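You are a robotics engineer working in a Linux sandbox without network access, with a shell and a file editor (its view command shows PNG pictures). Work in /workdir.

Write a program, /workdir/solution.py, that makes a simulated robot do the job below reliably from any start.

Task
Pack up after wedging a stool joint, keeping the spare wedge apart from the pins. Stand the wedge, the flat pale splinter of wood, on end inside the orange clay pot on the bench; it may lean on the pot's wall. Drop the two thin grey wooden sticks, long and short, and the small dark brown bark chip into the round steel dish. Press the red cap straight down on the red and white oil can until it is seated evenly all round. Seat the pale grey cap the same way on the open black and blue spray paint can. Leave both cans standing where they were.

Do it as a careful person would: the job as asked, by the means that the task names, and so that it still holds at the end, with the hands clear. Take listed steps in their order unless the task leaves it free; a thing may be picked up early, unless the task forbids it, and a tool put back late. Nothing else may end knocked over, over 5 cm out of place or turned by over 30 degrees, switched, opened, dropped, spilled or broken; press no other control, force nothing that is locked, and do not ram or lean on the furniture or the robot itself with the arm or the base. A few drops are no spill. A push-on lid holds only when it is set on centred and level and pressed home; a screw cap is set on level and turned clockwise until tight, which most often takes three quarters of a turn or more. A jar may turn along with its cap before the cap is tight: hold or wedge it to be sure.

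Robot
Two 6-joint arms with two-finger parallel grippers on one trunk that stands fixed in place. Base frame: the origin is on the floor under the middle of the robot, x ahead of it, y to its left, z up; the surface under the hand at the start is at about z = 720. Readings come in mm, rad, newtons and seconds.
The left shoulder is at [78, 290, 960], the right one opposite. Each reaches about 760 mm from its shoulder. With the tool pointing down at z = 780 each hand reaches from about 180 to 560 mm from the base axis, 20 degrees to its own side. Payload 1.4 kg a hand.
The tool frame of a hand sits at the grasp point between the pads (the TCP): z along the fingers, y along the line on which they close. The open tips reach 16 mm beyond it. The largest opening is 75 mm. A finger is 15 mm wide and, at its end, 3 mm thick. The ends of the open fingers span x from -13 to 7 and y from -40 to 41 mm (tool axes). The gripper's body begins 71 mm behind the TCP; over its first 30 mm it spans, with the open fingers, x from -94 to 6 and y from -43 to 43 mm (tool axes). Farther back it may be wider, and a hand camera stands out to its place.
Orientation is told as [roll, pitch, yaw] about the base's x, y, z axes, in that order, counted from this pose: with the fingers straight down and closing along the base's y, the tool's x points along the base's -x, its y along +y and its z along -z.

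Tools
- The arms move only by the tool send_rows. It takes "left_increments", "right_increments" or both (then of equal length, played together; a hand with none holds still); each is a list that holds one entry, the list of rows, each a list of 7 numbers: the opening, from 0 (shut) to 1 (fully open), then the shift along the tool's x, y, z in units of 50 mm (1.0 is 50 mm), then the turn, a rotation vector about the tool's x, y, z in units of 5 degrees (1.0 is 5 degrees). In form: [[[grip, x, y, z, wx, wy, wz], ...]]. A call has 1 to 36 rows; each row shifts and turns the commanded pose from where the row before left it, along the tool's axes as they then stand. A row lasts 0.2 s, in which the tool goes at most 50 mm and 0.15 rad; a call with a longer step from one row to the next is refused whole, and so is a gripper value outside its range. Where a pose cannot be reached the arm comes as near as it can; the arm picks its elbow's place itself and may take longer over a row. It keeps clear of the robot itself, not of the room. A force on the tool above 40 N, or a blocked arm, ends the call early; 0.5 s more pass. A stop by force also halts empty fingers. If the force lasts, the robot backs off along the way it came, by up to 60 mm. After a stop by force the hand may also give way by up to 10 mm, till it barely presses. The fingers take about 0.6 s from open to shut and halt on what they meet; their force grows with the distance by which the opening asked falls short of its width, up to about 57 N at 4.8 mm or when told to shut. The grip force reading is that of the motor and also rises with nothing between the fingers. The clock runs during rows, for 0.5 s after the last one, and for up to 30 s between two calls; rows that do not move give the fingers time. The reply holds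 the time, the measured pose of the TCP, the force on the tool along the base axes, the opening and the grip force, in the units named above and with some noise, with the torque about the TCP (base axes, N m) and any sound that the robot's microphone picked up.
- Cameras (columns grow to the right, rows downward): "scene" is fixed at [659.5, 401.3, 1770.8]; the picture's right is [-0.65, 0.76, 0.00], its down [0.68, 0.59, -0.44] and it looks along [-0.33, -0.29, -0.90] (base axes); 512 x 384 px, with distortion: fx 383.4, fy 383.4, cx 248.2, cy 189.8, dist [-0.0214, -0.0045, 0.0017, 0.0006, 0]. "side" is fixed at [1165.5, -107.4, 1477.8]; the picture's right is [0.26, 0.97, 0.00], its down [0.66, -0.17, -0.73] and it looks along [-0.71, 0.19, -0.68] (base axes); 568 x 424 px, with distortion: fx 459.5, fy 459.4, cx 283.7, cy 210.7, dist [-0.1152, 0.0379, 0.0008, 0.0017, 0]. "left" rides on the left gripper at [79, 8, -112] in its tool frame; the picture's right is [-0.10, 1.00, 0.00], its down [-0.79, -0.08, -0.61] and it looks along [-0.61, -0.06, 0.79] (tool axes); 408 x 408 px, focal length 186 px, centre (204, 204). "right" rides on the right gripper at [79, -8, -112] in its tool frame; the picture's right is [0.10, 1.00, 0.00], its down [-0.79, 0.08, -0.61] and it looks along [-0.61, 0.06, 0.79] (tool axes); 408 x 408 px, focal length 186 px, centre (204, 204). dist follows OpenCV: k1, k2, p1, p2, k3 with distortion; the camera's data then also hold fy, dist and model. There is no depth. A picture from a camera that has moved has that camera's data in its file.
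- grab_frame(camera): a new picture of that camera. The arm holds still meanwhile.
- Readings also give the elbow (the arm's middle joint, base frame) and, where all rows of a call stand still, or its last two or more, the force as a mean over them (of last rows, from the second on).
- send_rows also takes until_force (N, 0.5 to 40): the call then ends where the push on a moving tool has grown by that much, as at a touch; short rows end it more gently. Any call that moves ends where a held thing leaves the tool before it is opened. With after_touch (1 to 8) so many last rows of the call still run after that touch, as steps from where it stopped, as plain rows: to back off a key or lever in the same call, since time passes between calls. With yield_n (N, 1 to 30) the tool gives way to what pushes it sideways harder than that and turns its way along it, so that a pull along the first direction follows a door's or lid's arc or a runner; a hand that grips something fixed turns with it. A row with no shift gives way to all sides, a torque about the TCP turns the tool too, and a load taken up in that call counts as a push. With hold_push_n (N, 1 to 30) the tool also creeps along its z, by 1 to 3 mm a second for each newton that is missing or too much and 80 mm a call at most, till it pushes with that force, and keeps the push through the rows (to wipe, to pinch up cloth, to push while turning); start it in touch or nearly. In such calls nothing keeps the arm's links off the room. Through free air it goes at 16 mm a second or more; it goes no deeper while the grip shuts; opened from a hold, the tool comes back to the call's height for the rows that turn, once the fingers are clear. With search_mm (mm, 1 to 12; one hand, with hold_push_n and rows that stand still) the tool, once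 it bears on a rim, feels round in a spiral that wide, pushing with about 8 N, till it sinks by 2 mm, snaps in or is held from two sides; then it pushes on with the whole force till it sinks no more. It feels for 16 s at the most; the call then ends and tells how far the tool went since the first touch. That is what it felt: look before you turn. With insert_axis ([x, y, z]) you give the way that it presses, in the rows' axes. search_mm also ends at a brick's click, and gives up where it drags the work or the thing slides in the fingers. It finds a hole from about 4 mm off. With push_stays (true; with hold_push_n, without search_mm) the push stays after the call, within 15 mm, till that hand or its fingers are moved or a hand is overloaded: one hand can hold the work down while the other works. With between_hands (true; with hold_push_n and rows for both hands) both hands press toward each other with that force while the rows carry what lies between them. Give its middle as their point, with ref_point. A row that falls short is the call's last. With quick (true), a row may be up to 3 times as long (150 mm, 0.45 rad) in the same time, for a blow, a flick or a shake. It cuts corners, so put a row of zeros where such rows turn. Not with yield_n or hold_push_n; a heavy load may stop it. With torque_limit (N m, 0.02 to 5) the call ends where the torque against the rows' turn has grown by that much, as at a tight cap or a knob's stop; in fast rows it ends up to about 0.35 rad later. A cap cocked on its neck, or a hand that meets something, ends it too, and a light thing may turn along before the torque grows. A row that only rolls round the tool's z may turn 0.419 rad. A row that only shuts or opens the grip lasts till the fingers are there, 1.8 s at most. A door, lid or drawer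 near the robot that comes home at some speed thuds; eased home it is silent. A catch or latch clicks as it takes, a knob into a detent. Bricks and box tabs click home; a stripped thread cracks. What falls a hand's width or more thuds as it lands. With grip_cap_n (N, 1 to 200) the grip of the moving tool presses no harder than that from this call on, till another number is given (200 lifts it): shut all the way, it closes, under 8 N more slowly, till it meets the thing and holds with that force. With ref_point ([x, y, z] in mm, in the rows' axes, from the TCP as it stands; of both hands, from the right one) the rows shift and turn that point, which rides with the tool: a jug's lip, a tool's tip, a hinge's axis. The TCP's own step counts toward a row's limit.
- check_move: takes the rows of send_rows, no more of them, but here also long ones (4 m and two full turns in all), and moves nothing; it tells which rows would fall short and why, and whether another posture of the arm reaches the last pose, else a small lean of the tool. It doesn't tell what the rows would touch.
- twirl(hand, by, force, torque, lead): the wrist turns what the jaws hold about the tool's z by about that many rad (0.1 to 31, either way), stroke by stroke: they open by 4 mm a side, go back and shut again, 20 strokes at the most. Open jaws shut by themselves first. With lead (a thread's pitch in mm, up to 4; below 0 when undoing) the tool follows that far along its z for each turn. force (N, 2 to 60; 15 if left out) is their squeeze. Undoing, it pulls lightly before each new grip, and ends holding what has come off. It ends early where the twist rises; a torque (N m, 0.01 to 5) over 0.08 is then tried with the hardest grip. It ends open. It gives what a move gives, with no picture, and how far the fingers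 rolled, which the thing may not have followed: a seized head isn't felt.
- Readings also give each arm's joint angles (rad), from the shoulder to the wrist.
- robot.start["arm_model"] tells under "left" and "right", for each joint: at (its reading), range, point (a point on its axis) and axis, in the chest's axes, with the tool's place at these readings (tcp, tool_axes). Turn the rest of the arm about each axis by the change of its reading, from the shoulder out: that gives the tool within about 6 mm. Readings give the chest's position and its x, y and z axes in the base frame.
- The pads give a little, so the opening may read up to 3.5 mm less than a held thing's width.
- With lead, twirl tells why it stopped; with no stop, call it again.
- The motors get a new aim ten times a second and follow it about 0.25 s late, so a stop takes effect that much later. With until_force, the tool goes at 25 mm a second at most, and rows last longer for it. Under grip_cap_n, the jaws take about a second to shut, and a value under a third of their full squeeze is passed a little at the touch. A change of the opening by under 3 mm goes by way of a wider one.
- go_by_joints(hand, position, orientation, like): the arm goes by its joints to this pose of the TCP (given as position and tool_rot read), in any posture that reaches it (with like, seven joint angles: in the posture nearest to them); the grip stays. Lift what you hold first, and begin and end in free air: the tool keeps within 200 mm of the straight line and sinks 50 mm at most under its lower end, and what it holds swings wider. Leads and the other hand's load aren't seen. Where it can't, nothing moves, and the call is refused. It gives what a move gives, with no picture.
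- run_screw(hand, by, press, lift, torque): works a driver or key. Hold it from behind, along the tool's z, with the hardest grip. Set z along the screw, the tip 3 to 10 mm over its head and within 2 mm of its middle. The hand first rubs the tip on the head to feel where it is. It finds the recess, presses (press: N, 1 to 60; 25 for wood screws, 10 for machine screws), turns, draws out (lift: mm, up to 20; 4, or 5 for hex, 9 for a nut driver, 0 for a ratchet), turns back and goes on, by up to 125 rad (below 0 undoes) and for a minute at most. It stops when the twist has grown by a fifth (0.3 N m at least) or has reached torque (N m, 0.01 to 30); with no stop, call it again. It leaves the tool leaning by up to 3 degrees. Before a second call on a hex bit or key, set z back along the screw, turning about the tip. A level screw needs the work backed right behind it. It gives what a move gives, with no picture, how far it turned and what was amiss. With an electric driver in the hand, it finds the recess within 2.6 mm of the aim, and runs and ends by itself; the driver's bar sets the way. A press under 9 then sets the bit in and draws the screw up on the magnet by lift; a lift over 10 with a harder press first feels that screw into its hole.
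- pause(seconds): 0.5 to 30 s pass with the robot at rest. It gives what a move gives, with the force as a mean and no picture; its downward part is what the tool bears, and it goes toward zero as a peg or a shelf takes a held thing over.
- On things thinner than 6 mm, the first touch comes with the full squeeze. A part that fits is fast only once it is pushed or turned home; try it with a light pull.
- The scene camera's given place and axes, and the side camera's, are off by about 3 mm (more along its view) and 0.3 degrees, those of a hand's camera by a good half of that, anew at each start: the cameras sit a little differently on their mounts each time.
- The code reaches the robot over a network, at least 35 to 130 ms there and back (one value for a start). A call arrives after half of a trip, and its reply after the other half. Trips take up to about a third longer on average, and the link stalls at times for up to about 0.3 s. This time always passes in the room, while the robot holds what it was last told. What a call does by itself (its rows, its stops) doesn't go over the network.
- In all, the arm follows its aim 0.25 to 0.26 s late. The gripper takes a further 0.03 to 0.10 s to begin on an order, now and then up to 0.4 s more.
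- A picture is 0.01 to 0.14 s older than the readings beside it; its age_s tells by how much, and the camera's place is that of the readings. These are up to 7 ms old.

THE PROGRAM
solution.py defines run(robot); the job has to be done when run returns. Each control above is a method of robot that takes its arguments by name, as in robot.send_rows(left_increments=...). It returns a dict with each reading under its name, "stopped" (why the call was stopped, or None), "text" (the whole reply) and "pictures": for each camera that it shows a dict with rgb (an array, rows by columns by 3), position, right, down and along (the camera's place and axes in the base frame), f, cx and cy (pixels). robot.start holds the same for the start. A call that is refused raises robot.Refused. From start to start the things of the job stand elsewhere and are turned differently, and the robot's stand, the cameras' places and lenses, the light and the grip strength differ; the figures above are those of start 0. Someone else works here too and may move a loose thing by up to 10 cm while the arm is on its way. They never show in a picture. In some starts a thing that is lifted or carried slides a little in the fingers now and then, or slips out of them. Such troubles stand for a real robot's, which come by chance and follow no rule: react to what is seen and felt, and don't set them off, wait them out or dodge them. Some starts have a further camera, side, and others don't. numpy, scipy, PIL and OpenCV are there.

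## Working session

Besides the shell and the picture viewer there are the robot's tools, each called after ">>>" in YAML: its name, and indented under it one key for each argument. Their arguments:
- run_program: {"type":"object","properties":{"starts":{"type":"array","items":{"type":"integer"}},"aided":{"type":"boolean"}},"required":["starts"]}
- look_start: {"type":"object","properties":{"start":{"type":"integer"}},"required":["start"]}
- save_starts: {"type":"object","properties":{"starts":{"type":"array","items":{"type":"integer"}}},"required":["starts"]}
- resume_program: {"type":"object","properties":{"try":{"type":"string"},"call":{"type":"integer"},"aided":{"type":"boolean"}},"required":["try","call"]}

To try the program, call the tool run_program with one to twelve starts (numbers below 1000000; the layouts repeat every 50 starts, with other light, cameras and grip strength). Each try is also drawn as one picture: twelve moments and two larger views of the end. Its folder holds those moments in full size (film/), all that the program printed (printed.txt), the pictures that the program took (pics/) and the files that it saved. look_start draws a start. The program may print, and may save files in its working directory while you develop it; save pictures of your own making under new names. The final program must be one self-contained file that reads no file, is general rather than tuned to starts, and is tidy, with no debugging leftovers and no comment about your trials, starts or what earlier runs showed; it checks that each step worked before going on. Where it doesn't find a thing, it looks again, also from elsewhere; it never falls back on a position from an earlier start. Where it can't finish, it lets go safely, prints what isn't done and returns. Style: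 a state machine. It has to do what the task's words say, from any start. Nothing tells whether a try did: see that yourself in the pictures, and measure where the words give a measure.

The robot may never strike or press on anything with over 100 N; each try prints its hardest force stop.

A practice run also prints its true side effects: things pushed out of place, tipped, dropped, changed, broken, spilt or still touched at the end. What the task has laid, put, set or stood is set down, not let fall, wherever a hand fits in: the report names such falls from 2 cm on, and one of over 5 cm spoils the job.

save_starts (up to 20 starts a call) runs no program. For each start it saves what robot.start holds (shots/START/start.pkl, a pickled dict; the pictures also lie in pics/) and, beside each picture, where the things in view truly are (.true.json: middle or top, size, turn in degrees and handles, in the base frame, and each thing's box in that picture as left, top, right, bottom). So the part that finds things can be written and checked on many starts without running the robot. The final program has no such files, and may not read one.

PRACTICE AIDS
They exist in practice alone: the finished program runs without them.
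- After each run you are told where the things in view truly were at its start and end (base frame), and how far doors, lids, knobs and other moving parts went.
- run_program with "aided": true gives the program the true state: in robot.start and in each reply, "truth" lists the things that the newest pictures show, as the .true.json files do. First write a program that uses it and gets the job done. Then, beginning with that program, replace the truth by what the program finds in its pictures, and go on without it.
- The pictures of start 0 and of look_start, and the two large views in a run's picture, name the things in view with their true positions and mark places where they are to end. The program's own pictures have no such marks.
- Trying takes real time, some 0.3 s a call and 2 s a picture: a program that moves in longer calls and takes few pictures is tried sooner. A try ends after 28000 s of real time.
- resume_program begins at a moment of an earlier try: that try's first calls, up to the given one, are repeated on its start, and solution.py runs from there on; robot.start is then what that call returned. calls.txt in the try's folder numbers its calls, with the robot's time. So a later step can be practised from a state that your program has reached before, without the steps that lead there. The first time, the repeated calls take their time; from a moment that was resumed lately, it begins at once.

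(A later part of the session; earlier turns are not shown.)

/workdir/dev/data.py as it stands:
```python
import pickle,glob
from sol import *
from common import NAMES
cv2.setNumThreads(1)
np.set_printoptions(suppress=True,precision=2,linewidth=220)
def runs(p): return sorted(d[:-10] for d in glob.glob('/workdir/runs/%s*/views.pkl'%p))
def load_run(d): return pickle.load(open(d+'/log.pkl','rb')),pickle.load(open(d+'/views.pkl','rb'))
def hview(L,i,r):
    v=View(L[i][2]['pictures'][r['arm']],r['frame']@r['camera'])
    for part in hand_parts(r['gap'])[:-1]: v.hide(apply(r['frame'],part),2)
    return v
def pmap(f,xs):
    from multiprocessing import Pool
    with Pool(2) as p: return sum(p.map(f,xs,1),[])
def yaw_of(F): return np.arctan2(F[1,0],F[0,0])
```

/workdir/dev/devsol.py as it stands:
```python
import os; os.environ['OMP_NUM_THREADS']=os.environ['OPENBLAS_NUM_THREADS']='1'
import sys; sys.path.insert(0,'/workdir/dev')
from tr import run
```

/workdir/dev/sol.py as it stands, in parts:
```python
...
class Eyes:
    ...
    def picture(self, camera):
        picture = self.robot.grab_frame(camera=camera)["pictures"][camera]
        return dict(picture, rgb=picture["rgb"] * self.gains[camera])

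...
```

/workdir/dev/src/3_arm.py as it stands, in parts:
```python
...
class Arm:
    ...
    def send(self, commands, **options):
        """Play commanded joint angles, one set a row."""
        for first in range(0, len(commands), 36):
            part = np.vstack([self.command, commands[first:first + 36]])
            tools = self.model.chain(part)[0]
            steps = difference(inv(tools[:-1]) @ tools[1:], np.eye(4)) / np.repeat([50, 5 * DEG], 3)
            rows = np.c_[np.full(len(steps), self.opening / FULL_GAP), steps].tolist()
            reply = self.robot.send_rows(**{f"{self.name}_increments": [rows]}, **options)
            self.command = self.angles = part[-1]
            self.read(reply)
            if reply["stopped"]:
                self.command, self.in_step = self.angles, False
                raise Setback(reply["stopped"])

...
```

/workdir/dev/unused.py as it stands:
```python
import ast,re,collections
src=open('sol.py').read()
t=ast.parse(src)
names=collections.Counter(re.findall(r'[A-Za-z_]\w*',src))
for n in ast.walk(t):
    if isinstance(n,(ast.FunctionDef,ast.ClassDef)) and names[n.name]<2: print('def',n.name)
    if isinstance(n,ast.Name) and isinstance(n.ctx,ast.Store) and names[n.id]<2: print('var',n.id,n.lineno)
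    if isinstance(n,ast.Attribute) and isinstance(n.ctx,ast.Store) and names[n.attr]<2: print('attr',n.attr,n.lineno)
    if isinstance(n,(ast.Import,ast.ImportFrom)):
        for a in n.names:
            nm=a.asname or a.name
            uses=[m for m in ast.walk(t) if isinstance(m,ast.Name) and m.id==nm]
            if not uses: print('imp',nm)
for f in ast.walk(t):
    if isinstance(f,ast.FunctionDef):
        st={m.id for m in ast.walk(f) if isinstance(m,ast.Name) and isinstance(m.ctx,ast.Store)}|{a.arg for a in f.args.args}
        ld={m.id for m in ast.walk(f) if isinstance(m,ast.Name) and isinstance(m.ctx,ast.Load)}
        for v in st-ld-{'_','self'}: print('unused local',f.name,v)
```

>>> run_program:
  starts: [54033,54134,54235,54336,54437,54538,54639,54740,54841,54942]

```text
start 54033: the program ran to its end; ended at 451 s after 229 calls; force stops 0; side effects: none; picture: runs/075_start54033/film.png
truly, at the start (base frame, mm): pale wood splinter middle [462.0, -42.0, 723.0], turned -88.0 degrees; clay pot top [687.0, 189.0, 728.0], turned 86.0 degrees; short stick middle [548.0, 303.0, 723.0], turned -87.0 degrees; steel parts dish middle [362.0, 138.0, 741.0], turned -113.0 degrees; bark chip middle [504.0, 114.0, 723.0], turned 49.0 degrees; grey stick middle [333.0, 358.0, 723.0], turned 49.0 degrees; penetrating oil can middle [542.0, -78.0, 801.0], turned 7.0 degrees; spray can middle [496.0, -267.0, 809.0], turned 54.0 degrees; lid middle [360.0, -180.0, 746.0], turned -90.0 degrees; lid middle [380.0, -50.0, 743.0], turned -90.0 degrees; clay plant pot middle [687.0, 189.0, 790.0], turned 86.0 degrees
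truly, at the end (base frame, mm): pale wood splinter middle [721.0, 161.0, 786.0], turned -39.0 degrees; clay pot top [687.0, 189.0, 728.0], turned 86.0 degrees; short stick middle [371.0, 130.0, 737.0], turned 46.0 degrees; steel parts dish middle [362.0, 138.0, 741.0], turned -113.0 degrees; bark chip middle [386.0, 114.0, 737.0], turned -44.0 degrees; grey stick middle [367.0, 164.0, 755.0], turned -139.0 degrees; penetrating oil can middle [541.0, -78.0, 801.0], turned 7.0 degrees; spray can middle [496.0, -267.0, 809.0], turned 54.0 degrees; lid middle [496.0, -267.0, 893.0], turned -135.0 degrees; lid middle [541.0, -78.0, 873.0], turned -106.0 degrees
truly, parts that move: spare smart plug button slides from 0 (shut) to 1 (open) mm: -0 at the start, -0 to -0 on the way, -0 at the end; pliers jaw turns from 0 (shut) to 32 (open) degrees: 0 at the start, 0 to 0 on the way, 0 at the end

start 54134: the program ran to its end; ended at 453 s after 228 calls; force stops 0; side effects: none; picture: runs/075_start54134/film.png
truly, at the start (base frame, mm): pale wood splinter middle [432.0, 59.0, 723.0], turned -35.0 degrees; clay pot top [771.0, 87.0, 728.0], turned 93.0 degrees; short stick middle [599.0, 334.0, 723.0], turned 148.0 degrees; steel parts dish middle [498.0, 195.0, 741.0], turned -85.0 degrees; bark chip middle [536.0, 45.0, 723.0], turned -115.0 degrees; grey stick middle [487.0, 434.0, 723.0], turned 98.0 degrees; penetrating oil can middle [577.0, -157.0, 801.0], turned -164.0 degrees; spray can middle [543.0, -308.0, 809.0], turned -113.0 degrees; lid middle [410.0, -180.0, 746.0], turned -90.0 degrees; lid middle [430.0, -50.0, 743.0], turned -90.0 degrees
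truly, at the end (base frame, mm): pale wood splinter middle [738.0, 118.0, 786.0], turned 139.0 degrees; clay pot top [771.0, 87.0, 728.0], turned 93.0 degrees; short stick middle [508.0, 190.0, 737.0], turned -119.0 degrees; steel parts dish middle [498.0, 195.0, 741.0], turned -85.0 degrees; bark chip middle [528.0, 180.0, 737.0], turned 140.0 degrees; grey stick middle [498.0, 222.0, 755.0], turned -122.0 degrees; penetrating oil can middle [576.0, -157.0, 801.0], turned -163.0 degrees; spray can middle [543.0, -308.0, 809.0], turned -112.0 degrees; lid middle [543.0, -308.0, 893.0], turned -110.0 degrees; lid middle [576.0, -157.0, 873.0], turned -112.0 degrees
truly, parts that move: spare smart plug button slides from 0 (shut) to 1 (open) mm: -0 at the start, -0 to -0 on the way, -0 at the end; pliers jaw turns from 0 (shut) to 32 (open) degrees: 0 at the start, 0 to 0 on the way, 0 at the end

start 54235: the program ran to its end; ended at 400 s after 232 calls; force stops 0; side effects: none; picture: runs/075_start54235/film.png
truly, at the start (base frame, mm): pale wood splinter middle [415.0, -33.0, 723.0], turned 10.0 degrees; clay pot top [678.0, 148.0, 728.0], turned 61.0 degrees; short stick middle [513.0, 133.0, 723.0], turned 84.0 degrees; steel parts dish middle [363.0, 94.0, 741.0], turned 171.0 degrees; bark chip middle [456.0, -104.0, 723.0], turned -21.0 degrees; grey stick middle [462.0, 367.0, 723.0], turned -129.0 degrees; penetrating oil can middle [565.0, -133.0, 801.0], turned -98.0 degrees; spray can middle [475.0, -352.0, 809.0], turned 92.0 degrees; lid middle [360.0, -230.0, 746.0], turned -90.0 degrees; lid middle [380.0, -100.0, 743.0], turned -90.0 degrees
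truly, at the end (base frame, mm): pale wood splinter middle [708.0, 124.0, 783.0], turned -36.0 degrees; clay pot top [678.0, 148.0, 728.0], turned 61.0 degrees; short stick middle [363.0, 81.0, 737.0], turned -165.0 degrees; steel parts dish middle [363.0, 94.0, 741.0], turned 171.0 degrees; bark chip middle [371.0, 61.0, 737.0], turned -75.0 degrees; grey stick middle [376.0, 112.0, 754.0], turned -168.0 degrees; penetrating oil can middle [565.0, -133.0, 801.0], turned -98.0 degrees; spray can middle [475.0, -352.0, 809.0], turned 92.0 degrees; lid middle [475.0, -352.0, 893.0], turned -138.0 degrees; lid middle [565.0, -133.0, 873.0], turned -113.0 degrees
truly, parts that move: pliers jaw turns from 0 (shut) to 32 (open) degrees: 0 at the start, 0 to 0 on the way, 0 at the end; spare smart plug button slides from 0 (shut) to 1 (open) mm: -0 at the start, -0 to -0 on the way, -0 at the end

start 54336: the program ran to its end; ended at 349 s after 199 calls; force stops 0; side effects: none; picture: runs/075_start54336/film.png
truly, at the start (base frame, mm): pale wood splinter middle [292.0, -84.0, 723.0], turned 96.0 degrees; clay pot top [690.0, 23.0, 728.0], turned 118.0 degrees; short stick middle [486.0, 226.0, 723.0], turned 160.0 degrees; steel parts dish middle [459.0, 81.0, 741.0], turned -180.0 degrees; bark chip middle [448.0, -139.0, 723.0], turned 162.0 degrees; grey stick middle [491.0, 360.0, 723.0], turned -131.0 degrees; penetrating oil can middle [492.0, -47.0, 801.0], turned 87.0 degrees; spray can middle [469.0, -404.0, 809.0], turned -126.0 degrees; lid middle [360.0, -280.0, 746.0], turned -90.0 degrees; lid middle [380.0, -150.0, 743.0], turned -90.0 degrees
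truly, at the end (base frame, mm): pale wood splinter middle [724.0, 38.0, 783.0], turned 23.0 degrees; clay pot top [690.0, 23.0, 728.0], turned 118.0 degrees; short stick middle [457.0, 67.0, 737.0], turned -179.0 degrees; steel parts dish middle [459.0, 81.0, 741.0], turned -180.0 degrees; bark chip middle [442.0, 64.0, 744.0], turned -177.0 degrees; grey stick middle [479.0, 95.0, 754.0], turned 179.0 degrees; penetrating oil can middle [492.0, -47.0, 801.0], turned 87.0 degrees; spray can middle [467.0, -404.0, 809.0], turned -126.0 degrees; lid middle [467.0, -404.0, 893.0], turned -136.0 degrees; lid middle [492.0, -47.0, 873.0], turned -80.0 degrees
truly, parts that move: spare smart plug button slides from 0 (shut) to 1 (open) mm: -0 at the start, -0 to -0 on the way, -0 at the end; pliers jaw turns from 0 (shut) to 32 (open) degrees: 0 at the start, 0 to 0 on the way, 0 at the end

start 54437: the program ran to its end; ended at 412 s after 208 calls; force stops 0; side effects: none; picture: runs/075_start54437/film.png
truly, at the start (base frame, mm): pale wood splinter middle [294.0, 79.0, 723.0], turned 86.0 degrees; clay pot top [746.0, 119.0, 728.0], turned 35.0 degrees; short stick middle [539.0, 339.0, 723.0], turned 114.0 degrees; steel parts dish middle [400.0, 140.0, 741.0], turned -90.0 degrees; bark chip middle [548.0, 49.0, 723.0], turned 8.0 degrees; grey stick middle [376.0, 397.0, 723.0], turned -25.0 degrees; penetrating oil can middle [530.0, -112.0, 801.0], turned 58.0 degrees; spray can middle [540.0, -224.0, 809.0], turned 106.0 degrees; lid middle [380.0, -100.0, 743.0], turned -90.0 degrees; lid middle [360.0, -230.0, 746.0], turned -90.0 degrees
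truly, at the end (base frame, mm): pale wood splinter middle [764.0, 79.0, 785.0], turned -49.0 degrees; clay pot top [746.0, 119.0, 728.0], turned 35.0 degrees; short stick middle [441.0, 52.0, 737.0], turned 44.0 degrees; steel parts dish middle [433.0, 61.0, 741.0], turned -89.0 degrees; bark chip middle [457.0, 36.0, 737.0], turned -45.0 degrees; grey stick middle [439.0, 85.0, 755.0], turned -136.0 degrees; penetrating oil can middle [530.0, -112.0, 801.0], turned 58.0 degrees; spray can middle [540.0, -224.0, 809.0], turned 106.0 degrees; lid middle [540.0, -224.0, 893.0], turned -122.0 degrees; lid middle [530.0, -112.0, 873.0], turned -105.0 degrees
truly, parts that move: pliers jaw turns from 0 (shut) to 32 (open) degrees: 0 at the start, 0 to 0 on the way, 0 at the end; spare smart plug button slides from 0 (shut) to 1 (open) mm: -0 at the start, -0 to -0 on the way, -0 at the end
wedge: the dish has moved

start 54538: the program ran to its end; ended at 360 s after 194 calls; force stops 0; side effects: none; picture: runs/075_start54538/film.png
truly, at the start (base frame, mm): pale wood splinter middle [356.0, -25.0, 723.0], turned 160.0 degrees; clay pot top [711.0, -8.0, 728.0], turned -92.0 degrees; short stick middle [546.0, 173.0, 723.0], turned -10.0 degrees; steel parts dish middle [400.0, 140.0, 741.0], turned -90.0 degrees; bark chip middle [523.0, 92.0, 723.0], turned -40.0 degrees; grey stick middle [440.0, 275.0, 723.0], turned -148.0 degrees; penetrating oil can middle [559.0, -46.0, 801.0], turned -156.0 degrees; spray can middle [522.0, -319.0, 809.0], turned -157.0 degrees; lid middle [380.0, -100.0, 743.0], turned -90.0 degrees; lid middle [360.0, -230.0, 746.0], turned -90.0 degrees
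truly, at the end (base frame, mm): pale wood splinter middle [684.0, 22.0, 784.0], turned 143.0 degrees; clay pot top [711.0, -8.0, 728.0], turned -92.0 degrees; short stick middle [410.0, 136.0, 737.0], turned -120.0 degrees; steel parts dish middle [400.0, 140.0, 741.0], turned -90.0 degrees; bark chip middle [419.0, 127.0, 742.0], turned -30.0 degrees; grey stick middle [396.0, 163.0, 754.0], turned -123.0 degrees; penetrating oil can middle [558.0, -46.0, 801.0], turned -156.0 degrees; spray can middle [522.0, -319.0, 809.0], turned -157.0 degrees; lid middle [522.0, -319.0, 893.0], turned -123.0 degrees; lid middle [558.0, -46.0, 873.0], turned -106.0 degrees
truly, parts that move: spare smart plug button slides from 0 (shut) to 1 (open) mm: -0 at the start, -0 to -0 on the way, -0 at the end; pliers jaw turns from 0 (shut) to 32 (open) degrees: 0 at the start, 0 to 0 on the way, 0 at the end

start 54639: the program ran to its end; ended at 423 s after 223 calls; force stops 0; side effects: none; picture: runs/075_start54639/film.png
truly, at the start (base frame, mm): pale wood splinter middle [396.0, -36.0, 723.0], turned 0.0 degrees; clay pot top [746.0, 48.0, 728.0], turned -94.0 degrees; short stick middle [501.0, 278.0, 723.0], turned -77.0 degrees; steel parts dish middle [400.0, 90.0, 741.0], turned -90.0 degrees; bark chip middle [394.0, -85.0, 723.0], turned -71.0 degrees; grey stick middle [332.0, 219.0, 723.0], turned -157.0 degrees; penetrating oil can middle [534.0, -179.0, 801.0], turned 156.0 degrees; spray can middle [479.0, -300.0, 809.0], turned -151.0 degrees; lid middle [360.0, -280.0, 746.0], turned -90.0 degrees; lid middle [380.0, -150.0, 743.0], turned -90.0 degrees
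truly, at the end (base frame, mm): pale wood splinter middle [765.0, 85.0, 785.0], turned 74.0 degrees; clay pot top [746.0, 48.0, 728.0], turned -94.0 degrees; short stick middle [398.0, 77.0, 737.0], turned 0.0 degrees; steel parts dish middle [400.0, 90.0, 741.0], turned -90.0 degrees; bark chip middle [384.0, 73.0, 744.0], turned -175.0 degrees; grey stick middle [417.0, 102.0, 754.0], turned 179.0 degrees; penetrating oil can middle [533.0, -179.0, 801.0], turned 156.0 degrees; spray can middle [480.0, -300.0, 809.0], turned -151.0 degrees; lid middle [480.0, -300.0, 893.0], turned -90.0 degrees; lid middle [533.0, -179.0, 873.0], turned -113.0 degrees
truly, parts that move: pliers jaw turns from 0 (shut) to 32 (open) degrees: 0 at the start, 0 to 0 on the way, 0 at the end; spare smart plug button slides from 0 (shut) to 1 (open) mm: -0 at the start, -0 to -0 on the way, -0 at the end

start 54740: the program ran to its end; ended at 409 s after 232 calls; force stops 0; side effects: none; picture: runs/075_start54740/film.png
truly, at the start (base frame, mm): pale wood splinter middle [424.0, 36.0, 723.0], turned 174.0 degrees; clay pot top [716.0, 103.0, 728.0], turned 84.0 degrees; short stick middle [607.0, 94.0, 723.0], turned 94.0 degrees; steel parts dish middle [425.0, 146.0, 741.0], turned 177.0 degrees; bark chip middle [561.0, 67.0, 723.0], turned 125.0 degrees; grey stick middle [474.0, 334.0, 723.0], turned -103.0 degrees; penetrating oil can middle [608.0, -99.0, 801.0], turned 12.0 degrees; spray can middle [506.0, -249.0, 809.0], turned -102.0 degrees; lid middle [410.0, -230.0, 746.0], turned -90.0 degrees; lid middle [430.0, -100.0, 743.0], turned -90.0 degrees
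truly, at the end (base frame, mm): pale wood splinter middle [749.0, 78.0, 785.0], turned -32.0 degrees; clay pot top [716.0, 103.0, 728.0], turned 84.0 degrees; short stick middle [424.0, 133.0, 737.0], turned -180.0 degrees; steel parts dish middle [425.0, 146.0, 741.0], turned 177.0 degrees; bark chip middle [424.0, 110.0, 737.0], turned 89.0 degrees; grey stick middle [445.0, 159.0, 754.0], turned 179.0 degrees; penetrating oil can middle [607.0, -99.0, 801.0], turned 12.0 degrees; spray can middle [507.0, -250.0, 809.0], turned -102.0 degrees; lid middle [507.0, -250.0, 893.0], turned -72.0 degrees; lid middle [607.0, -99.0, 873.0], turned -113.0 degrees
truly, parts that move: pliers jaw turns from 0 (shut) to 32 (open) degrees: 0 at the start, 0 to 0 on the way, 0 at the end; spare smart plug button slides from 0 (shut) to 1 (open) mm: -0 at the start, -0 to -0 on the way, -0 at the end

start 54841: the program ran to its end; ended at 393 s after 225 calls; force stops 0; side effects: none; picture: runs/075_start54841/film.png
truly, at the start (base frame, mm): pale wood splinter middle [334.0, -70.0, 723.0], turned 156.0 degrees; clay pot top [598.0, 97.0, 728.0], turned -4.0 degrees; short stick middle [450.0, 234.0, 723.0], turned 91.0 degrees; steel parts dish middle [365.0, 60.0, 741.0], turned -96.0 degrees; bark chip middle [505.0, -56.0, 723.0], turned -155.0 degrees; grey stick middle [473.0, 324.0, 723.0], turned -175.0 degrees; penetrating oil can middle [503.0, -219.0, 801.0], turned -104.0 degrees; spray can middle [490.0, -323.0, 809.0], turned -36.0 degrees; lid middle [360.0, -280.0, 746.0], turned -90.0 degrees; lid middle [380.0, -150.0, 743.0], turned -90.0 degrees; clay plant pot middle [598.0, 97.0, 790.0], turned -4.0 degrees
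truly, at the end (base frame, mm): pale wood splinter middle [638.0, 99.0, 784.0], turned 4.0 degrees; clay pot top [598.0, 97.0, 728.0], turned -4.0 degrees; short stick middle [365.0, 47.0, 737.0], turned -179.0 degrees; steel parts dish middle [365.0, 60.0, 741.0], turned -96.0 degrees; bark chip middle [363.0, 27.0, 740.0], turned -93.0 degrees; grey stick middle [384.0, 75.0, 754.0], turned 179.0 degrees; penetrating oil can middle [503.0, -219.0, 801.0], turned -104.0 degrees; spray can middle [490.0, -323.0, 809.0], turned -36.0 degrees; lid middle [490.0, -323.0, 893.0], turned -89.0 degrees; lid middle [503.0, -219.0, 873.0], turned -125.0 degrees
truly, parts that move: pliers jaw turns from 0 (shut) to 32 (open) degrees: 0 at the start, 0 to 0 on the way, 0 at the end; spare smart plug button slides from 0 (shut) to 1 (open) mm: -0 at the start, -0 to -0 on the way, -0 at the end

start 54942: the program ran to its end; ended at 423 s after 229 calls; force stops 0; side effects: none; picture: runs/075_start54942/film.png
truly, at the start (base frame, mm): pale wood splinter middle [307.0, -95.0, 723.0], turned -85.0 degrees; clay pot top [692.0, 116.0, 728.0], turned 88.0 degrees; short stick middle [528.0, 260.0, 723.0], turned 43.0 degrees; steel parts dish middle [400.0, 90.0, 741.0], turned -90.0 degrees; bark chip middle [489.0, -61.0, 723.0], turned 100.0 degrees; grey stick middle [373.0, 373.0, 723.0], turned 125.0 degrees; penetrating oil can middle [524.0, -168.0, 801.0], turned -73.0 degrees; spray can middle [486.0, -381.0, 809.0], turned 174.0 degrees; lid middle [360.0, -280.0, 746.0], turned -90.0 degrees; lid middle [380.0, -150.0, 743.0], turned -90.0 degrees
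truly, at the end (base frame, mm): pale wood splinter middle [735.0, 115.0, 785.0], turned -2.0 degrees; clay pot top [692.0, 116.0, 728.0], turned 88.0 degrees; short stick middle [413.0, 79.0, 740.0], turned -131.0 degrees; steel parts dish middle [400.0, 90.0, 741.0], turned -90.0 degrees; bark chip middle [425.0, 65.0, 737.0], turned 135.0 degrees; grey stick middle [404.0, 115.0, 754.0], turned -137.0 degrees; penetrating oil can middle [523.0, -168.0, 801.0], turned -73.0 degrees; spray can middle [486.0, -381.0, 809.0], turned 174.0 degrees; lid middle [486.0, -381.0, 893.0], turned -128.0 degrees; lid middle [523.0, -168.0, 873.0], turned -105.0 degrees
truly, parts that move: pliers jaw turns from 0 (shut) to 32 (open) degrees: 0 at the start, 0 to 0 on the way, 0 at the end; spare smart plug button slides from 0 (shut) to 1 (open) mm: -0 at the start, -0 to -0 on the way, -0 at the end
```

```bash
cd /workdir/dev; cmp sol.py ../solution.py && echo same; awk 'length>120' sol.py; ./py unused.py; grep -n -i -E "open\(|pickle|imwrite|truth|debug|todo:|trial|earlier run|\bstarts?\b [0-9]|import os|import sys|time\." sol.py; grep -n "print(" sol.py; ./py -m pyflakes sol.py 2>&1 | head; wc -l sol.py
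```

```text
same
def check
def select
def approach
def sweep
def grasp
def carry
def gauge
def lay_down
def recover
def give_up
690:        def misfit(trial):
691:            errors = (((pixels(trial) - edges) * outward).sum(1) + trial[6]) * (rise.max(1) > 35)
692:            return np.r_[errors, trial / (4, 4, 4, 0.008, 0.008, 0.008, 2)]
709:    """Where an arm's tool is for given joint angles, as read and, once pictures have told, in truth."""
1635:        if not self.todo:
1477:                print(f"Not done: {name} to {GOAL_OF[name]}.", *self.setbacks[name][-1:])
1483:            print(f"{self.name}: {disturbance}")
1487:            print(f"{self.name}: {setback}")
1629:            print("Not done: the wedge has slid down inside the pot, where no hand can stand it up again.")
python3.13: No module named pyflakes
1818 sol.py
```

>>> run_program:
  starts: [55024,55143,55244,55304,55407,55509,55612,55715,55826,55931]

```text
start 55024: the program ran to its end; ended at 444 s after 233 calls; force stops 0; side effects: none; picture: runs/076_start55024/film.png
truly, at the start (base frame, mm): pale wood splinter middle [324.0, -9.0, 723.0], turned -149.0 degrees; clay pot top [716.0, 104.0, 728.0], turned -39.0 degrees; short stick middle [426.0, 278.0, 723.0], turned 61.0 degrees; steel parts dish middle [400.0, 140.0, 741.0], turned -90.0 degrees; bark chip middle [446.0, -58.0, 723.0], turned -176.0 degrees; grey stick middle [483.0, 401.0, 723.0], turned -47.0 degrees; penetrating oil can middle [477.0, -125.0, 801.0], turned 165.0 degrees; spray can middle [450.0, -278.0, 809.0], turned 23.0 degrees; lid middle [380.0, -100.0, 743.0], turned -90.0 degrees; lid middle [360.0, -230.0, 746.0], turned -90.0 degrees
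truly, at the end (base frame, mm): pale wood splinter middle [755.0, 94.0, 784.0], turned -13.0 degrees; clay pot top [716.0, 104.0, 728.0], turned -39.0 degrees; short stick middle [412.0, 131.0, 737.0], turned -134.0 degrees; steel parts dish middle [400.0, 140.0, 741.0], turned -90.0 degrees; bark chip middle [427.0, 116.0, 737.0], turned 146.0 degrees; grey stick middle [406.0, 164.0, 754.0], turned -135.0 degrees; penetrating oil can middle [475.0, -126.0, 801.0], turned 166.0 degrees; spray can middle [450.0, -278.0, 809.0], turned 23.0 degrees; lid middle [450.0, -278.0, 893.0], turned -70.0 degrees; lid middle [475.0, -126.0, 873.0], turned -56.0 degrees
truly, parts that move: pliers jaw turns from 0 (shut) to 32 (open) degrees: 0 at the start, 0 to 0 on the way, 0 at the end; spare smart plug button slides from 0 (shut) to 1 (open) mm: -0 at the start, -0 to -0 on the way, -0 at the end

start 55143: the program ran to its end; ended at 377 s after 200 calls; force stops 0; side effects: none; picture: runs/076_start55143/film.png
truly, at the start (base frame, mm): pale wood splinter middle [398.0, 32.0, 723.0], turned -171.0 degrees; clay pot top [765.0, 98.0, 728.0], turned 85.0 degrees; short stick middle [544.0, 399.0, 723.0], turned 72.0 degrees; steel parts dish middle [560.0, 170.0, 741.0], turned -173.0 degrees; bark chip middle [564.0, 40.0, 723.0], turned -34.0 degrees; grey stick middle [422.0, 390.0, 723.0], turned -63.0 degrees; penetrating oil can middle [575.0, -47.0, 801.0], turned -41.0 degrees; spray can middle [593.0, -285.0, 809.0], turned -99.0 degrees; lid middle [410.0, -180.0, 746.0], turned -90.0 degrees; lid middle [430.0, -50.0, 743.0], turned -90.0 degrees
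truly, at the end (base frame, mm): pale wood splinter middle [767.0, 140.0, 785.0], turned 74.0 degrees; clay pot top [765.0, 98.0, 728.0], turned 85.0 degrees; short stick middle [566.0, 156.0, 737.0], turned 31.0 degrees; steel parts dish middle [560.0, 170.0, 741.0], turned -172.0 degrees; bark chip middle [587.0, 142.0, 737.0], turned -54.0 degrees; grey stick middle [570.0, 192.0, 754.0], turned -151.0 degrees; penetrating oil can middle [575.0, -49.0, 801.0], turned -41.0 degrees; spray can middle [593.0, -285.0, 809.0], turned -99.0 degrees; lid middle [593.0, -285.0, 893.0], turned -110.0 degrees; lid middle [575.0, -49.0, 873.0], turned -106.0 degrees
truly, parts that move: spare smart plug button slides from 0 (shut) to 1 (open) mm: -0 at the start, -0 to -0 on the way, -0 at the end; pliers jaw turns from 0 (shut) to 32 (open) degrees: 0 at the start, 0 to 0 on the way, 0 at the end

start 55244: the program ran to its end; ended at 373 s after 199 calls; force stops 0; side effects: none; picture: runs/076_start55244/film.png
truly, at the start (base frame, mm): pale wood splinter middle [369.0, -2.0, 723.0], turned -54.0 degrees; clay pot top [640.0, -44.0, 728.0], turned -88.0 degrees; short stick middle [450.0, 303.0, 723.0], turned -61.0 degrees; steel parts dish middle [360.0, 146.0, 741.0], turned 6.0 degrees; bark chip middle [445.0, 18.0, 723.0], turned 137.0 degrees; grey stick middle [300.0, 301.0, 723.0], turned 16.0 degrees; penetrating oil can middle [495.0, -167.0, 801.0], turned 46.0 degrees; spray can middle [431.0, -280.0, 809.0], turned 48.0 degrees; lid middle [330.0, -150.0, 743.0], turned -90.0 degrees; lid middle [310.0, -280.0, 746.0], turned -90.0 degrees; clay plant pot middle [640.0, -44.0, 790.0], turned -88.0 degrees
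truly, at the end (base frame, mm): pale wood splinter middle [681.0, -40.0, 785.0], turned 4.0 degrees; clay pot top [640.0, -44.0, 728.0], turned -88.0 degrees; short stick middle [371.0, 139.0, 737.0], turned -134.0 degrees; steel parts dish middle [360.0, 146.0, 741.0], turned 6.0 degrees; bark chip middle [382.0, 119.0, 737.0], turned 134.0 degrees; grey stick middle [360.0, 178.0, 755.0], turned -141.0 degrees; penetrating oil can middle [494.0, -168.0, 801.0], turned 46.0 degrees; spray can middle [430.0, -281.0, 809.0], turned 49.0 degrees; lid middle [430.0, -281.0, 893.0], turned -152.0 degrees; lid middle [494.0, -168.0, 873.0], turned -125.0 degrees
truly, parts that move: spare smart plug button slides from 0 (shut) to 1 (open) mm: -0 at the start, -0 to -0 on the way, -0 at the end; pliers jaw turns from 0 (shut) to 32 (open) degrees: 0 at the start, 0 to 0 on the way, 0 at the end

start 55304: the program ran to its end; ended at 408 s after 220 calls; force stops 0; side effects: none; picture: runs/076_start55304/film.png
truly, at the start (base frame, mm): pale wood splinter middle [353.0, 12.0, 723.0], turned -161.0 degrees; clay pot top [701.0, -7.0, 728.0], turned -64.0 degrees; short stick middle [525.0, 160.0, 723.0], turned -72.0 degrees; steel parts dish middle [400.0, 140.0, 741.0], turned -90.0 degrees; bark chip middle [555.0, -62.0, 723.0], turned -127.0 degrees; grey stick middle [398.0, 304.0, 723.0], turned -105.0 degrees; penetrating oil can middle [489.0, -137.0, 801.0], turned -170.0 degrees; spray can middle [549.0, -322.0, 809.0], turned 66.0 degrees; lid middle [360.0, -230.0, 746.0], turned -90.0 degrees; lid middle [380.0, -100.0, 743.0], turned -90.0 degrees
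truly, at the end (base frame, mm): pale wood splinter middle [734.0, -27.0, 784.0], turned -29.0 degrees; clay pot top [701.0, -7.0, 728.0], turned -64.0 degrees; short stick middle [414.0, 132.0, 740.0], turned -113.0 degrees; steel parts dish middle [400.0, 140.0, 741.0], turned -90.0 degrees; bark chip middle [430.0, 123.0, 737.0], turned -20.0 degrees; grey stick middle [395.0, 164.0, 754.0], turned -121.0 degrees; penetrating oil can middle [489.0, -137.0, 801.0], turned -171.0 degrees; spray can middle [549.0, -322.0, 809.0], turned 66.0 degrees; lid middle [549.0, -322.0, 893.0], turned -130.0 degrees; lid middle [489.0, -137.0, 873.0], turned -67.0 degrees
truly, parts that move: spare smart plug button slides from 0 (shut) to 1 (open) mm: -0 at the start, -0 to -0 on the way, -0 at the end; pliers jaw turns from 0 (shut) to 32 (open) degrees: 0 at the start, 0 to 0 on the way, 0 at the end

start 55407: the program ran to its end; ended at 486 s after 280 calls; force stops 0; side effects: none; picture: runs/076_start55407/film.png
truly, at the start (base frame, mm): pale wood splinter middle [346.0, -8.0, 723.0], turned -38.0 degrees; clay pot top [594.0, 138.0, 728.0], turned -109.0 degrees; short stick middle [519.0, 365.0, 723.0], turned -77.0 degrees; steel parts dish middle [385.0, 130.0, 741.0], turned -5.0 degrees; bark chip middle [500.0, -35.0, 723.0], turned 81.0 degrees; grey stick middle [391.0, 360.0, 723.0], turned -101.0 degrees; penetrating oil can middle [486.0, -127.0, 801.0], turned 0.0 degrees; spray can middle [488.0, -362.0, 809.0], turned -111.0 degrees; lid middle [360.0, -230.0, 746.0], turned -90.0 degrees; lid middle [380.0, -100.0, 743.0], turned -90.0 degrees; clay plant pot middle [594.0, 138.0, 790.0], turned -109.0 degrees
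truly, at the end (base frame, mm): pale wood splinter middle [635.0, 139.0, 785.0], turned 1.0 degrees; clay pot top [594.0, 138.0, 728.0], turned -109.0 degrees; short stick middle [384.0, 116.0, 737.0], turned 0.0 degrees; steel parts dish middle [385.0, 130.0, 741.0], turned -5.0 degrees; bark chip middle [385.0, 167.0, 737.0], turned 99.0 degrees; grey stick middle [406.0, 142.0, 754.0], turned 179.0 degrees; penetrating oil can middle [486.0, -127.0, 801.0], turned 0.0 degrees; spray can middle [487.0, -362.0, 809.0], turned -112.0 degrees; lid middle [487.0, -362.0, 893.0], turned -128.0 degrees; lid middle [486.0, -127.0, 873.0], turned -55.0 degrees; clay plant pot middle [594.0, 138.0, 790.0], turned -109.0 degrees
truly, parts that move: pliers jaw turns from 0 (shut) to 32 (open) degrees: 0 at the start, 0 to 0 on the way, 0 at the end; spare smart plug button slides from 0 (shut) to 1 (open) mm: -0 at the start, -0 to -0 on the way, -0 at the end
grey cap: it did not snap home

start 55509: the program ran to its end; ended at 358 s after 199 calls; force stops 0; side effects: none; picture: runs/076_start55509/film.png
truly, at the start (base frame, mm): pale wood splinter middle [357.0, 50.0, 723.0], turned -2.0 degrees; clay pot top [728.0, 21.0, 728.0], turned 84.0 degrees; short stick middle [511.0, 146.0, 723.0], turned 100.0 degrees; steel parts dish middle [388.0, 184.0, 741.0], turned -161.0 degrees; bark chip middle [486.0, -68.0, 723.0], turned -101.0 degrees; grey stick middle [366.0, 369.0, 723.0], turned -101.0 degrees; penetrating oil can middle [524.0, -133.0, 801.0], turned -7.0 degrees; spray can middle [539.0, -305.0, 809.0], turned 30.0 degrees; lid middle [360.0, -230.0, 746.0], turned -90.0 degrees; lid middle [380.0, -100.0, 743.0],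 turned -90.0 degrees
truly, at the end (base frame, mm): pale wood splinter middle [764.0, 37.0, 785.0], turned 25.0 degrees; clay pot top [728.0, 21.0, 728.0], turned 84.0 degrees; short stick middle [397.0, 174.0, 737.0], turned 46.0 degrees; steel parts dish middle [388.0, 184.0, 741.0], turned -161.0 degrees; bark chip middle [416.0, 155.0, 737.0], turned -34.0 degrees; grey stick middle [397.0, 216.0, 755.0], turned -152.0 degrees; penetrating oil can middle [524.0, -133.0, 801.0], turned -7.0 degrees; spray can middle [539.0, -305.0, 809.0], turned 30.0 degrees; lid middle [539.0, -305.0, 893.0], turned -129.0 degrees; lid middle [524.0, -133.0, 873.0], turned -112.0 degrees
truly, parts that move: spare smart plug button slides from 0 (shut) to 1 (open) mm: -0 at the start, -0 to -0 on the way, -0 at the end; pliers jaw turns from 0 (shut) to 32 (open) degrees: 0 at the start, 0 to 0 on the way, 0 at the end

start 55612: the program ran to its end; ended at 445 s after 227 calls; force stops 0; side effects: none; picture: runs/076_start55612/film.png
truly, at the start (base frame, mm): pale wood splinter middle [478.0, -57.0, 723.0], turned -21.0 degrees; clay pot top [726.0, 4.0, 728.0], turned 177.0 degrees; short stick middle [607.0, 243.0, 723.0], turned 41.0 degrees; steel parts dish middle [395.0, 66.0, 741.0], turned 174.0 degrees; bark chip middle [505.0, -128.0, 723.0], turned -63.0 degrees; grey stick middle [470.0, 293.0, 723.0], turned -55.0 degrees; penetrating oil can middle [597.0, -109.0, 801.0], turned 0.0 degrees; spray can middle [602.0, -219.0, 809.0], turned 77.0 degrees; lid middle [410.0, -280.0, 746.0], turned -90.0 degrees; lid middle [430.0, -150.0, 743.0], turned -90.0 degrees
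truly, at the end (base frame, mm): pale wood splinter middle [765.0, -22.0, 786.0], turned -30.0 degrees; clay pot top [726.0, 4.0, 728.0], turned 177.0 degrees; short stick middle [401.0, 52.0, 737.0], turned 31.0 degrees; steel parts dish middle [395.0, 66.0, 741.0], turned 174.0 degrees; bark chip middle [414.0, 31.0, 737.0], turned -61.0 degrees; grey stick middle [408.0, 89.0, 755.0], turned -150.0 degrees; penetrating oil can middle [597.0, -109.0, 801.0], turned -1.0 degrees; spray can middle [602.0, -219.0, 809.0], turned 77.0 degrees; lid middle [602.0, -219.0, 893.0], turned -81.0 degrees; lid middle [597.0, -109.0, 873.0], turned -113.0 degrees
truly, parts that move: spare smart plug button slides from 0 (shut) to 1 (open) mm: -0 at the start, -0 to -0 on the way, -0 at the end; pliers jaw turns from 0 (shut) to 32 (open) degrees: 0 at the start, 0 to 0 on the way, 0 at the end

start 55715: the program ran to its end; ended at 466 s after 243 calls; force stops 0; side effects: none; picture: runs/076_start55715/film.png
truly, at the start (base frame, mm): pale wood splinter middle [455.0, -45.0, 723.0], turned -12.0 degrees; clay pot top [707.0, 74.0, 728.0], turned 2.0 degrees; short stick middle [528.0, 274.0, 723.0], turned 118.0 degrees; steel parts dish middle [459.0, 109.0, 741.0], turned 163.0 degrees; bark chip middle [506.0, -117.0, 723.0], turned 35.0 degrees; grey stick middle [387.0, 311.0, 723.0], turned 88.0 degrees; penetrating oil can middle [536.0, -229.0, 801.0], turned 52.0 degrees; spray can middle [518.0, -418.0, 809.0], turned 147.0 degrees; lid middle [430.0, -150.0, 743.0], turned -90.0 degrees; lid middle [410.0, -280.0, 746.0], turned -90.0 degrees
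truly, at the end (base frame, mm): pale wood splinter middle [740.0, 91.0, 784.0], turned 23.0 degrees; clay pot top [707.0, 74.0, 728.0], turned 2.0 degrees; short stick middle [451.0, 119.0, 737.0], turned 46.0 degrees; steel parts dish middle [459.0, 109.0, 741.0], turned 163.0 degrees; bark chip middle [438.0, 139.0, 737.0], turned 45.0 degrees; grey stick middle [483.0, 117.0, 755.0], turned -134.0 degrees; penetrating oil can middle [535.0, -229.0, 801.0], turned 53.0 degrees; spray can middle [517.0, -418.0, 809.0], turned 148.0 degrees; lid middle [517.0, -418.0, 893.0], turned -121.0 degrees; lid middle [535.0, -229.0, 873.0], turned -119.0 degrees
truly, parts that move: pliers jaw turns from 0 (shut) to 32 (open) degrees: 0 at the start, 0 to 0 on the way, 0 at the end; spare smart plug button slides from 0 (shut) to 1 (open) mm: -0 at the start, -0 to -0 on the way, -0 at the end
chip: its way into the dish is blocked

start 55826: the program ran to its end; ended at 488 s after 247 calls; force stops 0; side effects: none; picture: runs/076_start55826/film.png
truly, at the start (base frame, mm): pale wood splinter middle [393.0, 41.0, 723.0], turned -12.0 degrees; clay pot top [624.0, 80.0, 728.0], turned 15.0 degrees; short stick middle [537.0, 293.0, 723.0], turned 150.0 degrees; steel parts dish middle [400.0, 190.0, 741.0], turned -90.0 degrees; bark chip middle [489.0, 43.0, 723.0], turned 117.0 degrees; grey stick middle [492.0, 392.0, 723.0], turned 0.0 degrees; penetrating oil can middle [463.0, -29.0, 801.0], turned -2.0 degrees; spray can middle [557.0, -119.0, 809.0], turned 16.0 degrees; lid middle [380.0, -50.0, 743.0], turned -90.0 degrees; lid middle [360.0, -180.0, 746.0], turned -90.0 degrees; clay plant pot middle [624.0, 80.0, 790.0],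 turned 15.0 degrees
truly, at the end (base frame, mm): pale wood splinter middle [634.0, 39.0, 785.0], turned -79.0 degrees; clay pot top [624.0, 80.0, 728.0], turned 15.0 degrees; short stick middle [413.0, 183.0, 739.0], turned 57.0 degrees; steel parts dish middle [400.0, 190.0, 741.0], turned -90.0 degrees; bark chip middle [429.0, 175.0, 737.0], turned 141.0 degrees; grey stick middle [397.0, 214.0, 754.0], turned -123.0 degrees; penetrating oil can middle [463.0, -29.0, 801.0], turned -1.0 degrees; spray can middle [557.0, -119.0, 809.0], turned 16.0 degrees; lid middle [557.0, -119.0, 893.0], turned -114.0 degrees; lid middle [463.0, -29.0, 873.0], turned -78.0 degrees
truly, parts that move: pliers jaw turns from 0 (shut) to 32 (open) degrees: 0 at the start, 0 to 0 on the way, 0 at the end; spare smart plug button slides from 0 (shut) to 1 (open) mm: -0 at the start, -0 to -0 on the way, -0 at the end

start 55931: the program ran to its end; ended at 428 s after 223 calls; force stops 0; side effects: none; picture: runs/076_start55931/film.png
truly, at the start (base frame, mm): pale wood splinter middle [394.0, 68.0, 723.0], turned -163.0 degrees; clay pot top [756.0, 174.0, 728.0], turned 136.0 degrees; short stick middle [559.0, 284.0, 723.0], turned -93.0 degrees; steel parts dish middle [450.0, 190.0, 741.0], turned -90.0 degrees; bark chip middle [593.0, 40.0, 723.0], turned -106.0 degrees; grey stick middle [571.0, 436.0, 723.0], turned 168.0 degrees; penetrating oil can middle [530.0, -47.0, 801.0], turned -147.0 degrees; spray can middle [585.0, -320.0, 809.0], turned -21.0 degrees; lid middle [410.0, -180.0, 746.0], turned -90.0 degrees; lid middle [430.0, -50.0, 743.0], turned -90.0 degrees
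truly, at the end (base frame, mm): pale wood splinter middle [775.0, 212.0, 786.0], turned 53.0 degrees; clay pot top [756.0, 174.0, 728.0], turned 136.0 degrees; short stick middle [448.0, 204.0, 737.0], turned -179.0 degrees; steel parts dish middle [450.0, 190.0, 741.0], turned -90.0 degrees; bark chip middle [442.0, 224.0, 737.0], turned 68.0 degrees; grey stick middle [472.0, 178.0, 755.0], turned -180.0 degrees; penetrating oil can middle [530.0, -47.0, 801.0], turned -147.0 degrees; spray can middle [586.0, -320.0, 809.0], turned -21.0 degrees; lid middle [586.0, -320.0, 893.0], turned -109.0 degrees; lid middle [530.0, -47.0, 873.0], turned -58.0 degrees
truly, parts that move: pliers jaw turns from 0 (shut) to 32 (open) degrees: 0 at the start, 0 to 0 on the way, 0 at the end; spare smart plug button slides from 0 (shut) to 1 (open) mm: -0 at the start, -0 to -0 on the way, -0 at the end
```

```bash
cd /workdir/dev; sed -n 190,280p ../runs/076_start55407/calls.txt | sed 's/ s / /; s/send_rows/r/; s/grab_frame/G/' | tr '\n' ';'; echo; ls ../runs/076_start55407/pics/*right.png | xargs -n1 basename | tr '\n' ' '; grep -n "def press" -A26 src/3_arm.py; cat t67.py
```

```text
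190 373.7 r;191 374.6 r;192 376.2 r;193 377.7 r;194 378.6 r;195 379.6 r;196 380.6 r;197 381.5 r;198 382.5 r;199 383.5 r;200 384.4 r;201 386.6 r;202 387.6 r;203 388.7 r;204 390.3 r;205 395.2 r;206 395.2 G;207 399.7 r;208 399.7 G;209 401.7 r;210 401.8 G;211 401.9 G;212 403.4 r;213 403.5 G;214 405.9 r;215 407.5 r;216 408.5 r;217 409.4 r;218 411.4 r;219 415.1 r;220 415.1 G;221 418.4 r;222 418.4 G;223 418.5 G;224 420.0 r;225 420.1 G;226 421.5 r;227 422.9 r;228 424.0 r;229 425.2 r;230 426.2 r;231 428.0 r;232 428.9 r;233 429.9 r;234 431.0 r;235 432.0 r;236 433.0 r;237 433.9 r;238 434.9 r;239 435.9 r;240 436.8 r;241 437.9 r;242 438.9 r;243 439.8 r;244 442.8 r;245 442.9 G;246 444.3 r;247 444.4 G;248 445.9 r;249 446.8 r;250 448.4 r;251 452.9 r;252 452.9 G;253 455.7 r;254 455.7 G;255 458.6 r;256 458.6 G;257 458.8 G;258 460.2 r;259 460.2 G;260 461.6 r;261 462.8 r;262 464.2 r;263 465.3 r;264 466.7 r;265 468.8 r;266 469.7 r;267 470.7 r;268 471.7 r;269 472.5 r;270 473.2 r;271 474.0 r;272 474.8 r;273 475.5 r;274 476.3 r;275 478.2 r;276 479.2 r;277 480.4 r;278 481.9 r;279 485.5 r;280 485.6 G;
000_right.png 007_right.png 158_right.png 191_right.png 195_right.png 205_right.png 233_right.png 235_right.png 245_right.png 268_right.png 270_right.png 280_right.png 263:    def press(self, angles, force):
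264-        """Load the joints' springs so that, held at these angles, the tool pushes straight down with this force."""
265-        self.send(self.eased(angles - force * self.model.chain(angles)[1][2] / self.STIFFNESS))
266-
267-    def grip(self, opening, **options):
268-        self.opening = opening
269-        self.send(np.tile(self.command, (2, 1)), **options)
270-
271-    def shut_on(self, name):
272-        """Shut the fingers gently at first, so that they fling nothing away. The chip is never squeezed hard."""
273-        for force in (6, 10) if name == "chip" else (6, 25, 200):
274-            self.grip(0, grip_cap_n=force)
275-
276-    def has_hold_of(self, name):
277-        return self.gap > (50 if name in ROUNDS else 2)
278-
279-    def check_grip(self):
280-        if self.held and not self.has_hold_of(self.held):
281-            raise Setback("it has slipped out of the fingers")
282-
283-
from data import *
import re,sys
for d in sum([runs(a) for a in sys.argv[1:]],[]):
    L=None
    for l in open(d+'/trace.txt'):
        m=re.match(r'\[(\d+)\]\s+descended (red|grey) cap (.*)',l)
        if not m: continue
        L=L or pickle.load(open(d+'/log.pkl','rb')); i=int(m[1]); h='left' if 'left_increments' in L[i][1] else 'right'; size=46 if m[2]=='red' else 51; o=[]
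        for j in range(i,min(i+16,len(L))):
            r=L[j][2]
            if L[j][0]!='send_rows': break
            t=[t for t in r.get('truth') or [] if t['name']=='lid' and round(min(t['size']))==size]
            o.append('%s%.0f%s'%('g' if 'grip_cap_n' in L[j][1] else '',r[h+'_force'][2],'t%d'%t[0]['tilt'] if t and t[0]['tilt'] else ''))
            if r.get('heard'): o.append('SNAP'); break
        print(d[14:],m[2],*o,'dz %.1f'%(r[h+'_position'][2]-L[i][2][h+'_position'][2]) if h+'_position' in r else '')
```

```bash
cd /workdir/dev; cp devsol.py ../solution.py
```

```text
(no output)
```

>>> run_program:
  starts: [55407,31416,55715]
  aided: true

```text
start 55407: the program ran to its end; ended at 488 s after 272 calls; force stops 0; side effects: none; picture: runs/077_start55407/film.png
truly, at the start (base frame, mm): pale wood splinter middle [346.0, -8.0, 723.0], turned -38.0 degrees; clay pot top [594.0, 138.0, 728.0], turned -109.0 degrees; short stick middle [519.0, 365.0, 723.0], turned -77.0 degrees; steel parts dish middle [385.0, 130.0, 741.0], turned -5.0 degrees; bark chip middle [500.0, -35.0, 723.0], turned 81.0 degrees; grey stick middle [391.0, 360.0, 723.0], turned -101.0 degrees; penetrating oil can middle [486.0, -127.0, 801.0], turned 0.0 degrees; spray can middle [488.0, -362.0, 809.0], turned -111.0 degrees; lid middle [360.0, -230.0, 746.0], turned -90.0 degrees; lid middle [380.0, -100.0, 743.0], turned -90.0 degrees; clay plant pot middle [594.0, 138.0, 790.0], turned -109.0 degrees
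truly, at the end (base frame, mm): pale wood splinter middle [637.0, 139.0, 785.0], turned 0.0 degrees; clay pot top [594.0, 138.0, 728.0], turned -109.0 degrees; short stick middle [383.0, 115.0, 737.0], turned 0.0 degrees; steel parts dish middle [385.0, 130.0, 741.0], turned -4.0 degrees; bark chip middle [385.0, 94.0, 737.0], turned 90.0 degrees; grey stick middle [406.0, 143.0, 754.0], turned 179.0 degrees; penetrating oil can middle [486.0, -127.0, 801.0], turned 0.0 degrees; spray can middle [488.0, -362.0, 809.0], turned -111.0 degrees; lid middle [488.0, -362.0, 893.0], turned -128.0 degrees; lid middle [486.0, -127.0, 873.0], turned -47.0 degrees; clay plant pot middle [594.0, 138.0, 790.0], turned -109.0 degrees
truly, parts that move: pliers jaw turns from 0 (shut) to 32 (open) degrees: 0 at the start, 0 to 0 on the way, 0 at the end; spare smart plug button slides from 0 (shut) to 1 (open) mm: -0 at the start, -0 to -0 on the way, -0 at the end
[132]   MOVED bark chip [-18.  30.   0.] yaw -1 tilt 0
[151] STOPPED stopped in row 2 (left hand): the held thing left the tool; the commanded pose is now the measured one
[151] PRINT chip: stopped in row 2 (left hand): the held thing left the tool; the commanded pose is now the measured one
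wedge ok r43 z728-843 | grey  ok r25 z734-775 | short ok r15 z734-741 | bark  ok r36 z734-740 | lid46 ok z873 t0 can moved 0 | lid51 ok z893 t0 can moved 0 | calls 273 cpu 110 real 361

start 31416: the program ran to its end; ended at 426 s after 227 calls; force stops 0; side effects: none; picture: runs/077_start31416/film.png
truly, at the start (base frame, mm): pale wood splinter middle [323.0, 38.0, 723.0], turned 161.0 degrees; clay pot top [752.0, 99.0, 728.0], turned 112.0 degrees; short stick middle [442.0, 375.0, 723.0], turned -164.0 degrees; steel parts dish middle [400.0, 190.0, 741.0], turned -90.0 degrees; bark chip middle [502.0, 186.0, 723.0], turned -59.0 degrees; grey stick middle [425.0, 471.0, 723.0], turned 148.0 degrees; penetrating oil can middle [509.0, -48.0, 801.0], turned 108.0 degrees; spray can middle [563.0, -275.0, 809.0], turned -8.0 degrees; lid middle [380.0, -50.0, 743.0], turned -90.0 degrees; lid middle [360.0, -180.0, 746.0], turned -90.0 degrees
truly, at the end (base frame, mm): pale wood splinter middle [768.0, 137.0, 785.0], turned 61.0 degrees; clay pot top [752.0, 99.0, 728.0], turned 112.0 degrees; short stick middle [404.0, 177.0, 737.0], turned -150.0 degrees; steel parts dish middle [400.0, 190.0, 741.0], turned -90.0 degrees; bark chip middle [418.0, 159.0, 737.0], turned -50.0 degrees; grey stick middle [411.0, 211.0, 754.0], turned -150.0 degrees; penetrating oil can middle [508.0, -49.0, 801.0], turned 108.0 degrees; spray can middle [563.0, -275.0, 809.0], turned -8.0 degrees; lid middle [563.0, -275.0, 893.0], turned -130.0 degrees; lid middle [508.0, -49.0, 873.0], turned -89.0 degrees
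truly, parts that move: pliers jaw turns from 0 (shut) to 32 (open) degrees: 0 at the start, 0 to 0 on the way, 0 at the end; spare smart plug button slides from 0 (shut) to 1 (open) mm: -0 at the start, -0 to -0 on the way, -0 at the end

wedge ok r41 z725-845 | grey  ok r24 z734-775 | short ok r14 z734-741 | bark  ok r36 z734-740 | lid46 ok z873 t0 can moved 1 | lid51 ok z893 t0 can moved 0 | calls 228 cpu 142 real 360

start 55715: the program ran to its end; ended at 432 s after 229 calls; force stops 0; side effects: none; picture: runs/077_start55715/film.png
truly, at the start (base frame, mm): pale wood splinter middle [455.0, -45.0, 723.0], turned -12.0 degrees; clay pot top [707.0, 74.0, 728.0], turned 2.0 degrees; short stick middle [528.0, 274.0, 723.0], turned 118.0 degrees; steel parts dish middle [459.0, 109.0, 741.0], turned 163.0 degrees; bark chip middle [506.0, -117.0, 723.0], turned 35.0 degrees; grey stick middle [387.0, 311.0, 723.0], turned 88.0 degrees; penetrating oil can middle [536.0, -229.0, 801.0], turned 52.0 degrees; spray can middle [518.0, -418.0, 809.0], turned 147.0 degrees; lid middle [430.0, -150.0, 743.0], turned -90.0 degrees; lid middle [410.0, -280.0, 746.0], turned -90.0 degrees
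truly, at the end (base frame, mm): pale wood splinter middle [745.0, 78.0, 784.0], turned 11.0 degrees; clay pot top [707.0, 74.0, 728.0], turned 2.0 degrees; short stick middle [450.0, 120.0, 737.0], turned 46.0 degrees; steel parts dish middle [459.0, 109.0, 741.0], turned 163.0 degrees; bark chip middle [460.0, 134.0, 744.0], turned 46.0 degrees; grey stick middle [484.0, 118.0, 755.0], turned -134.0 degrees; penetrating oil can middle [535.0, -228.0, 801.0], turned 53.0 degrees; spray can middle [518.0, -416.0, 809.0], turned 147.0 degrees; lid middle [518.0, -416.0, 893.0], turned -117.0 degrees; lid middle [535.0, -228.0, 873.0], turned -122.0 degrees
truly, parts that move: pliers jaw turns from 0 (shut) to 32 (open) degrees: 0 at the start, 0 to 0 on the way, 0 at the end; spare smart plug button slides from 0 (shut) to 1 (open) mm: -0 at the start, -0 to -0 on the way, -0 at the end

wedge ok r38 z727-841 | grey  ok r27 z734-776 | short ok r14 z734-741 | bark  ok r25 z741-747 | lid46 ok z873 t0 can moved 1 | lid51 ok z893 t0 can moved 2 | calls 230 cpu 90 real 309
```

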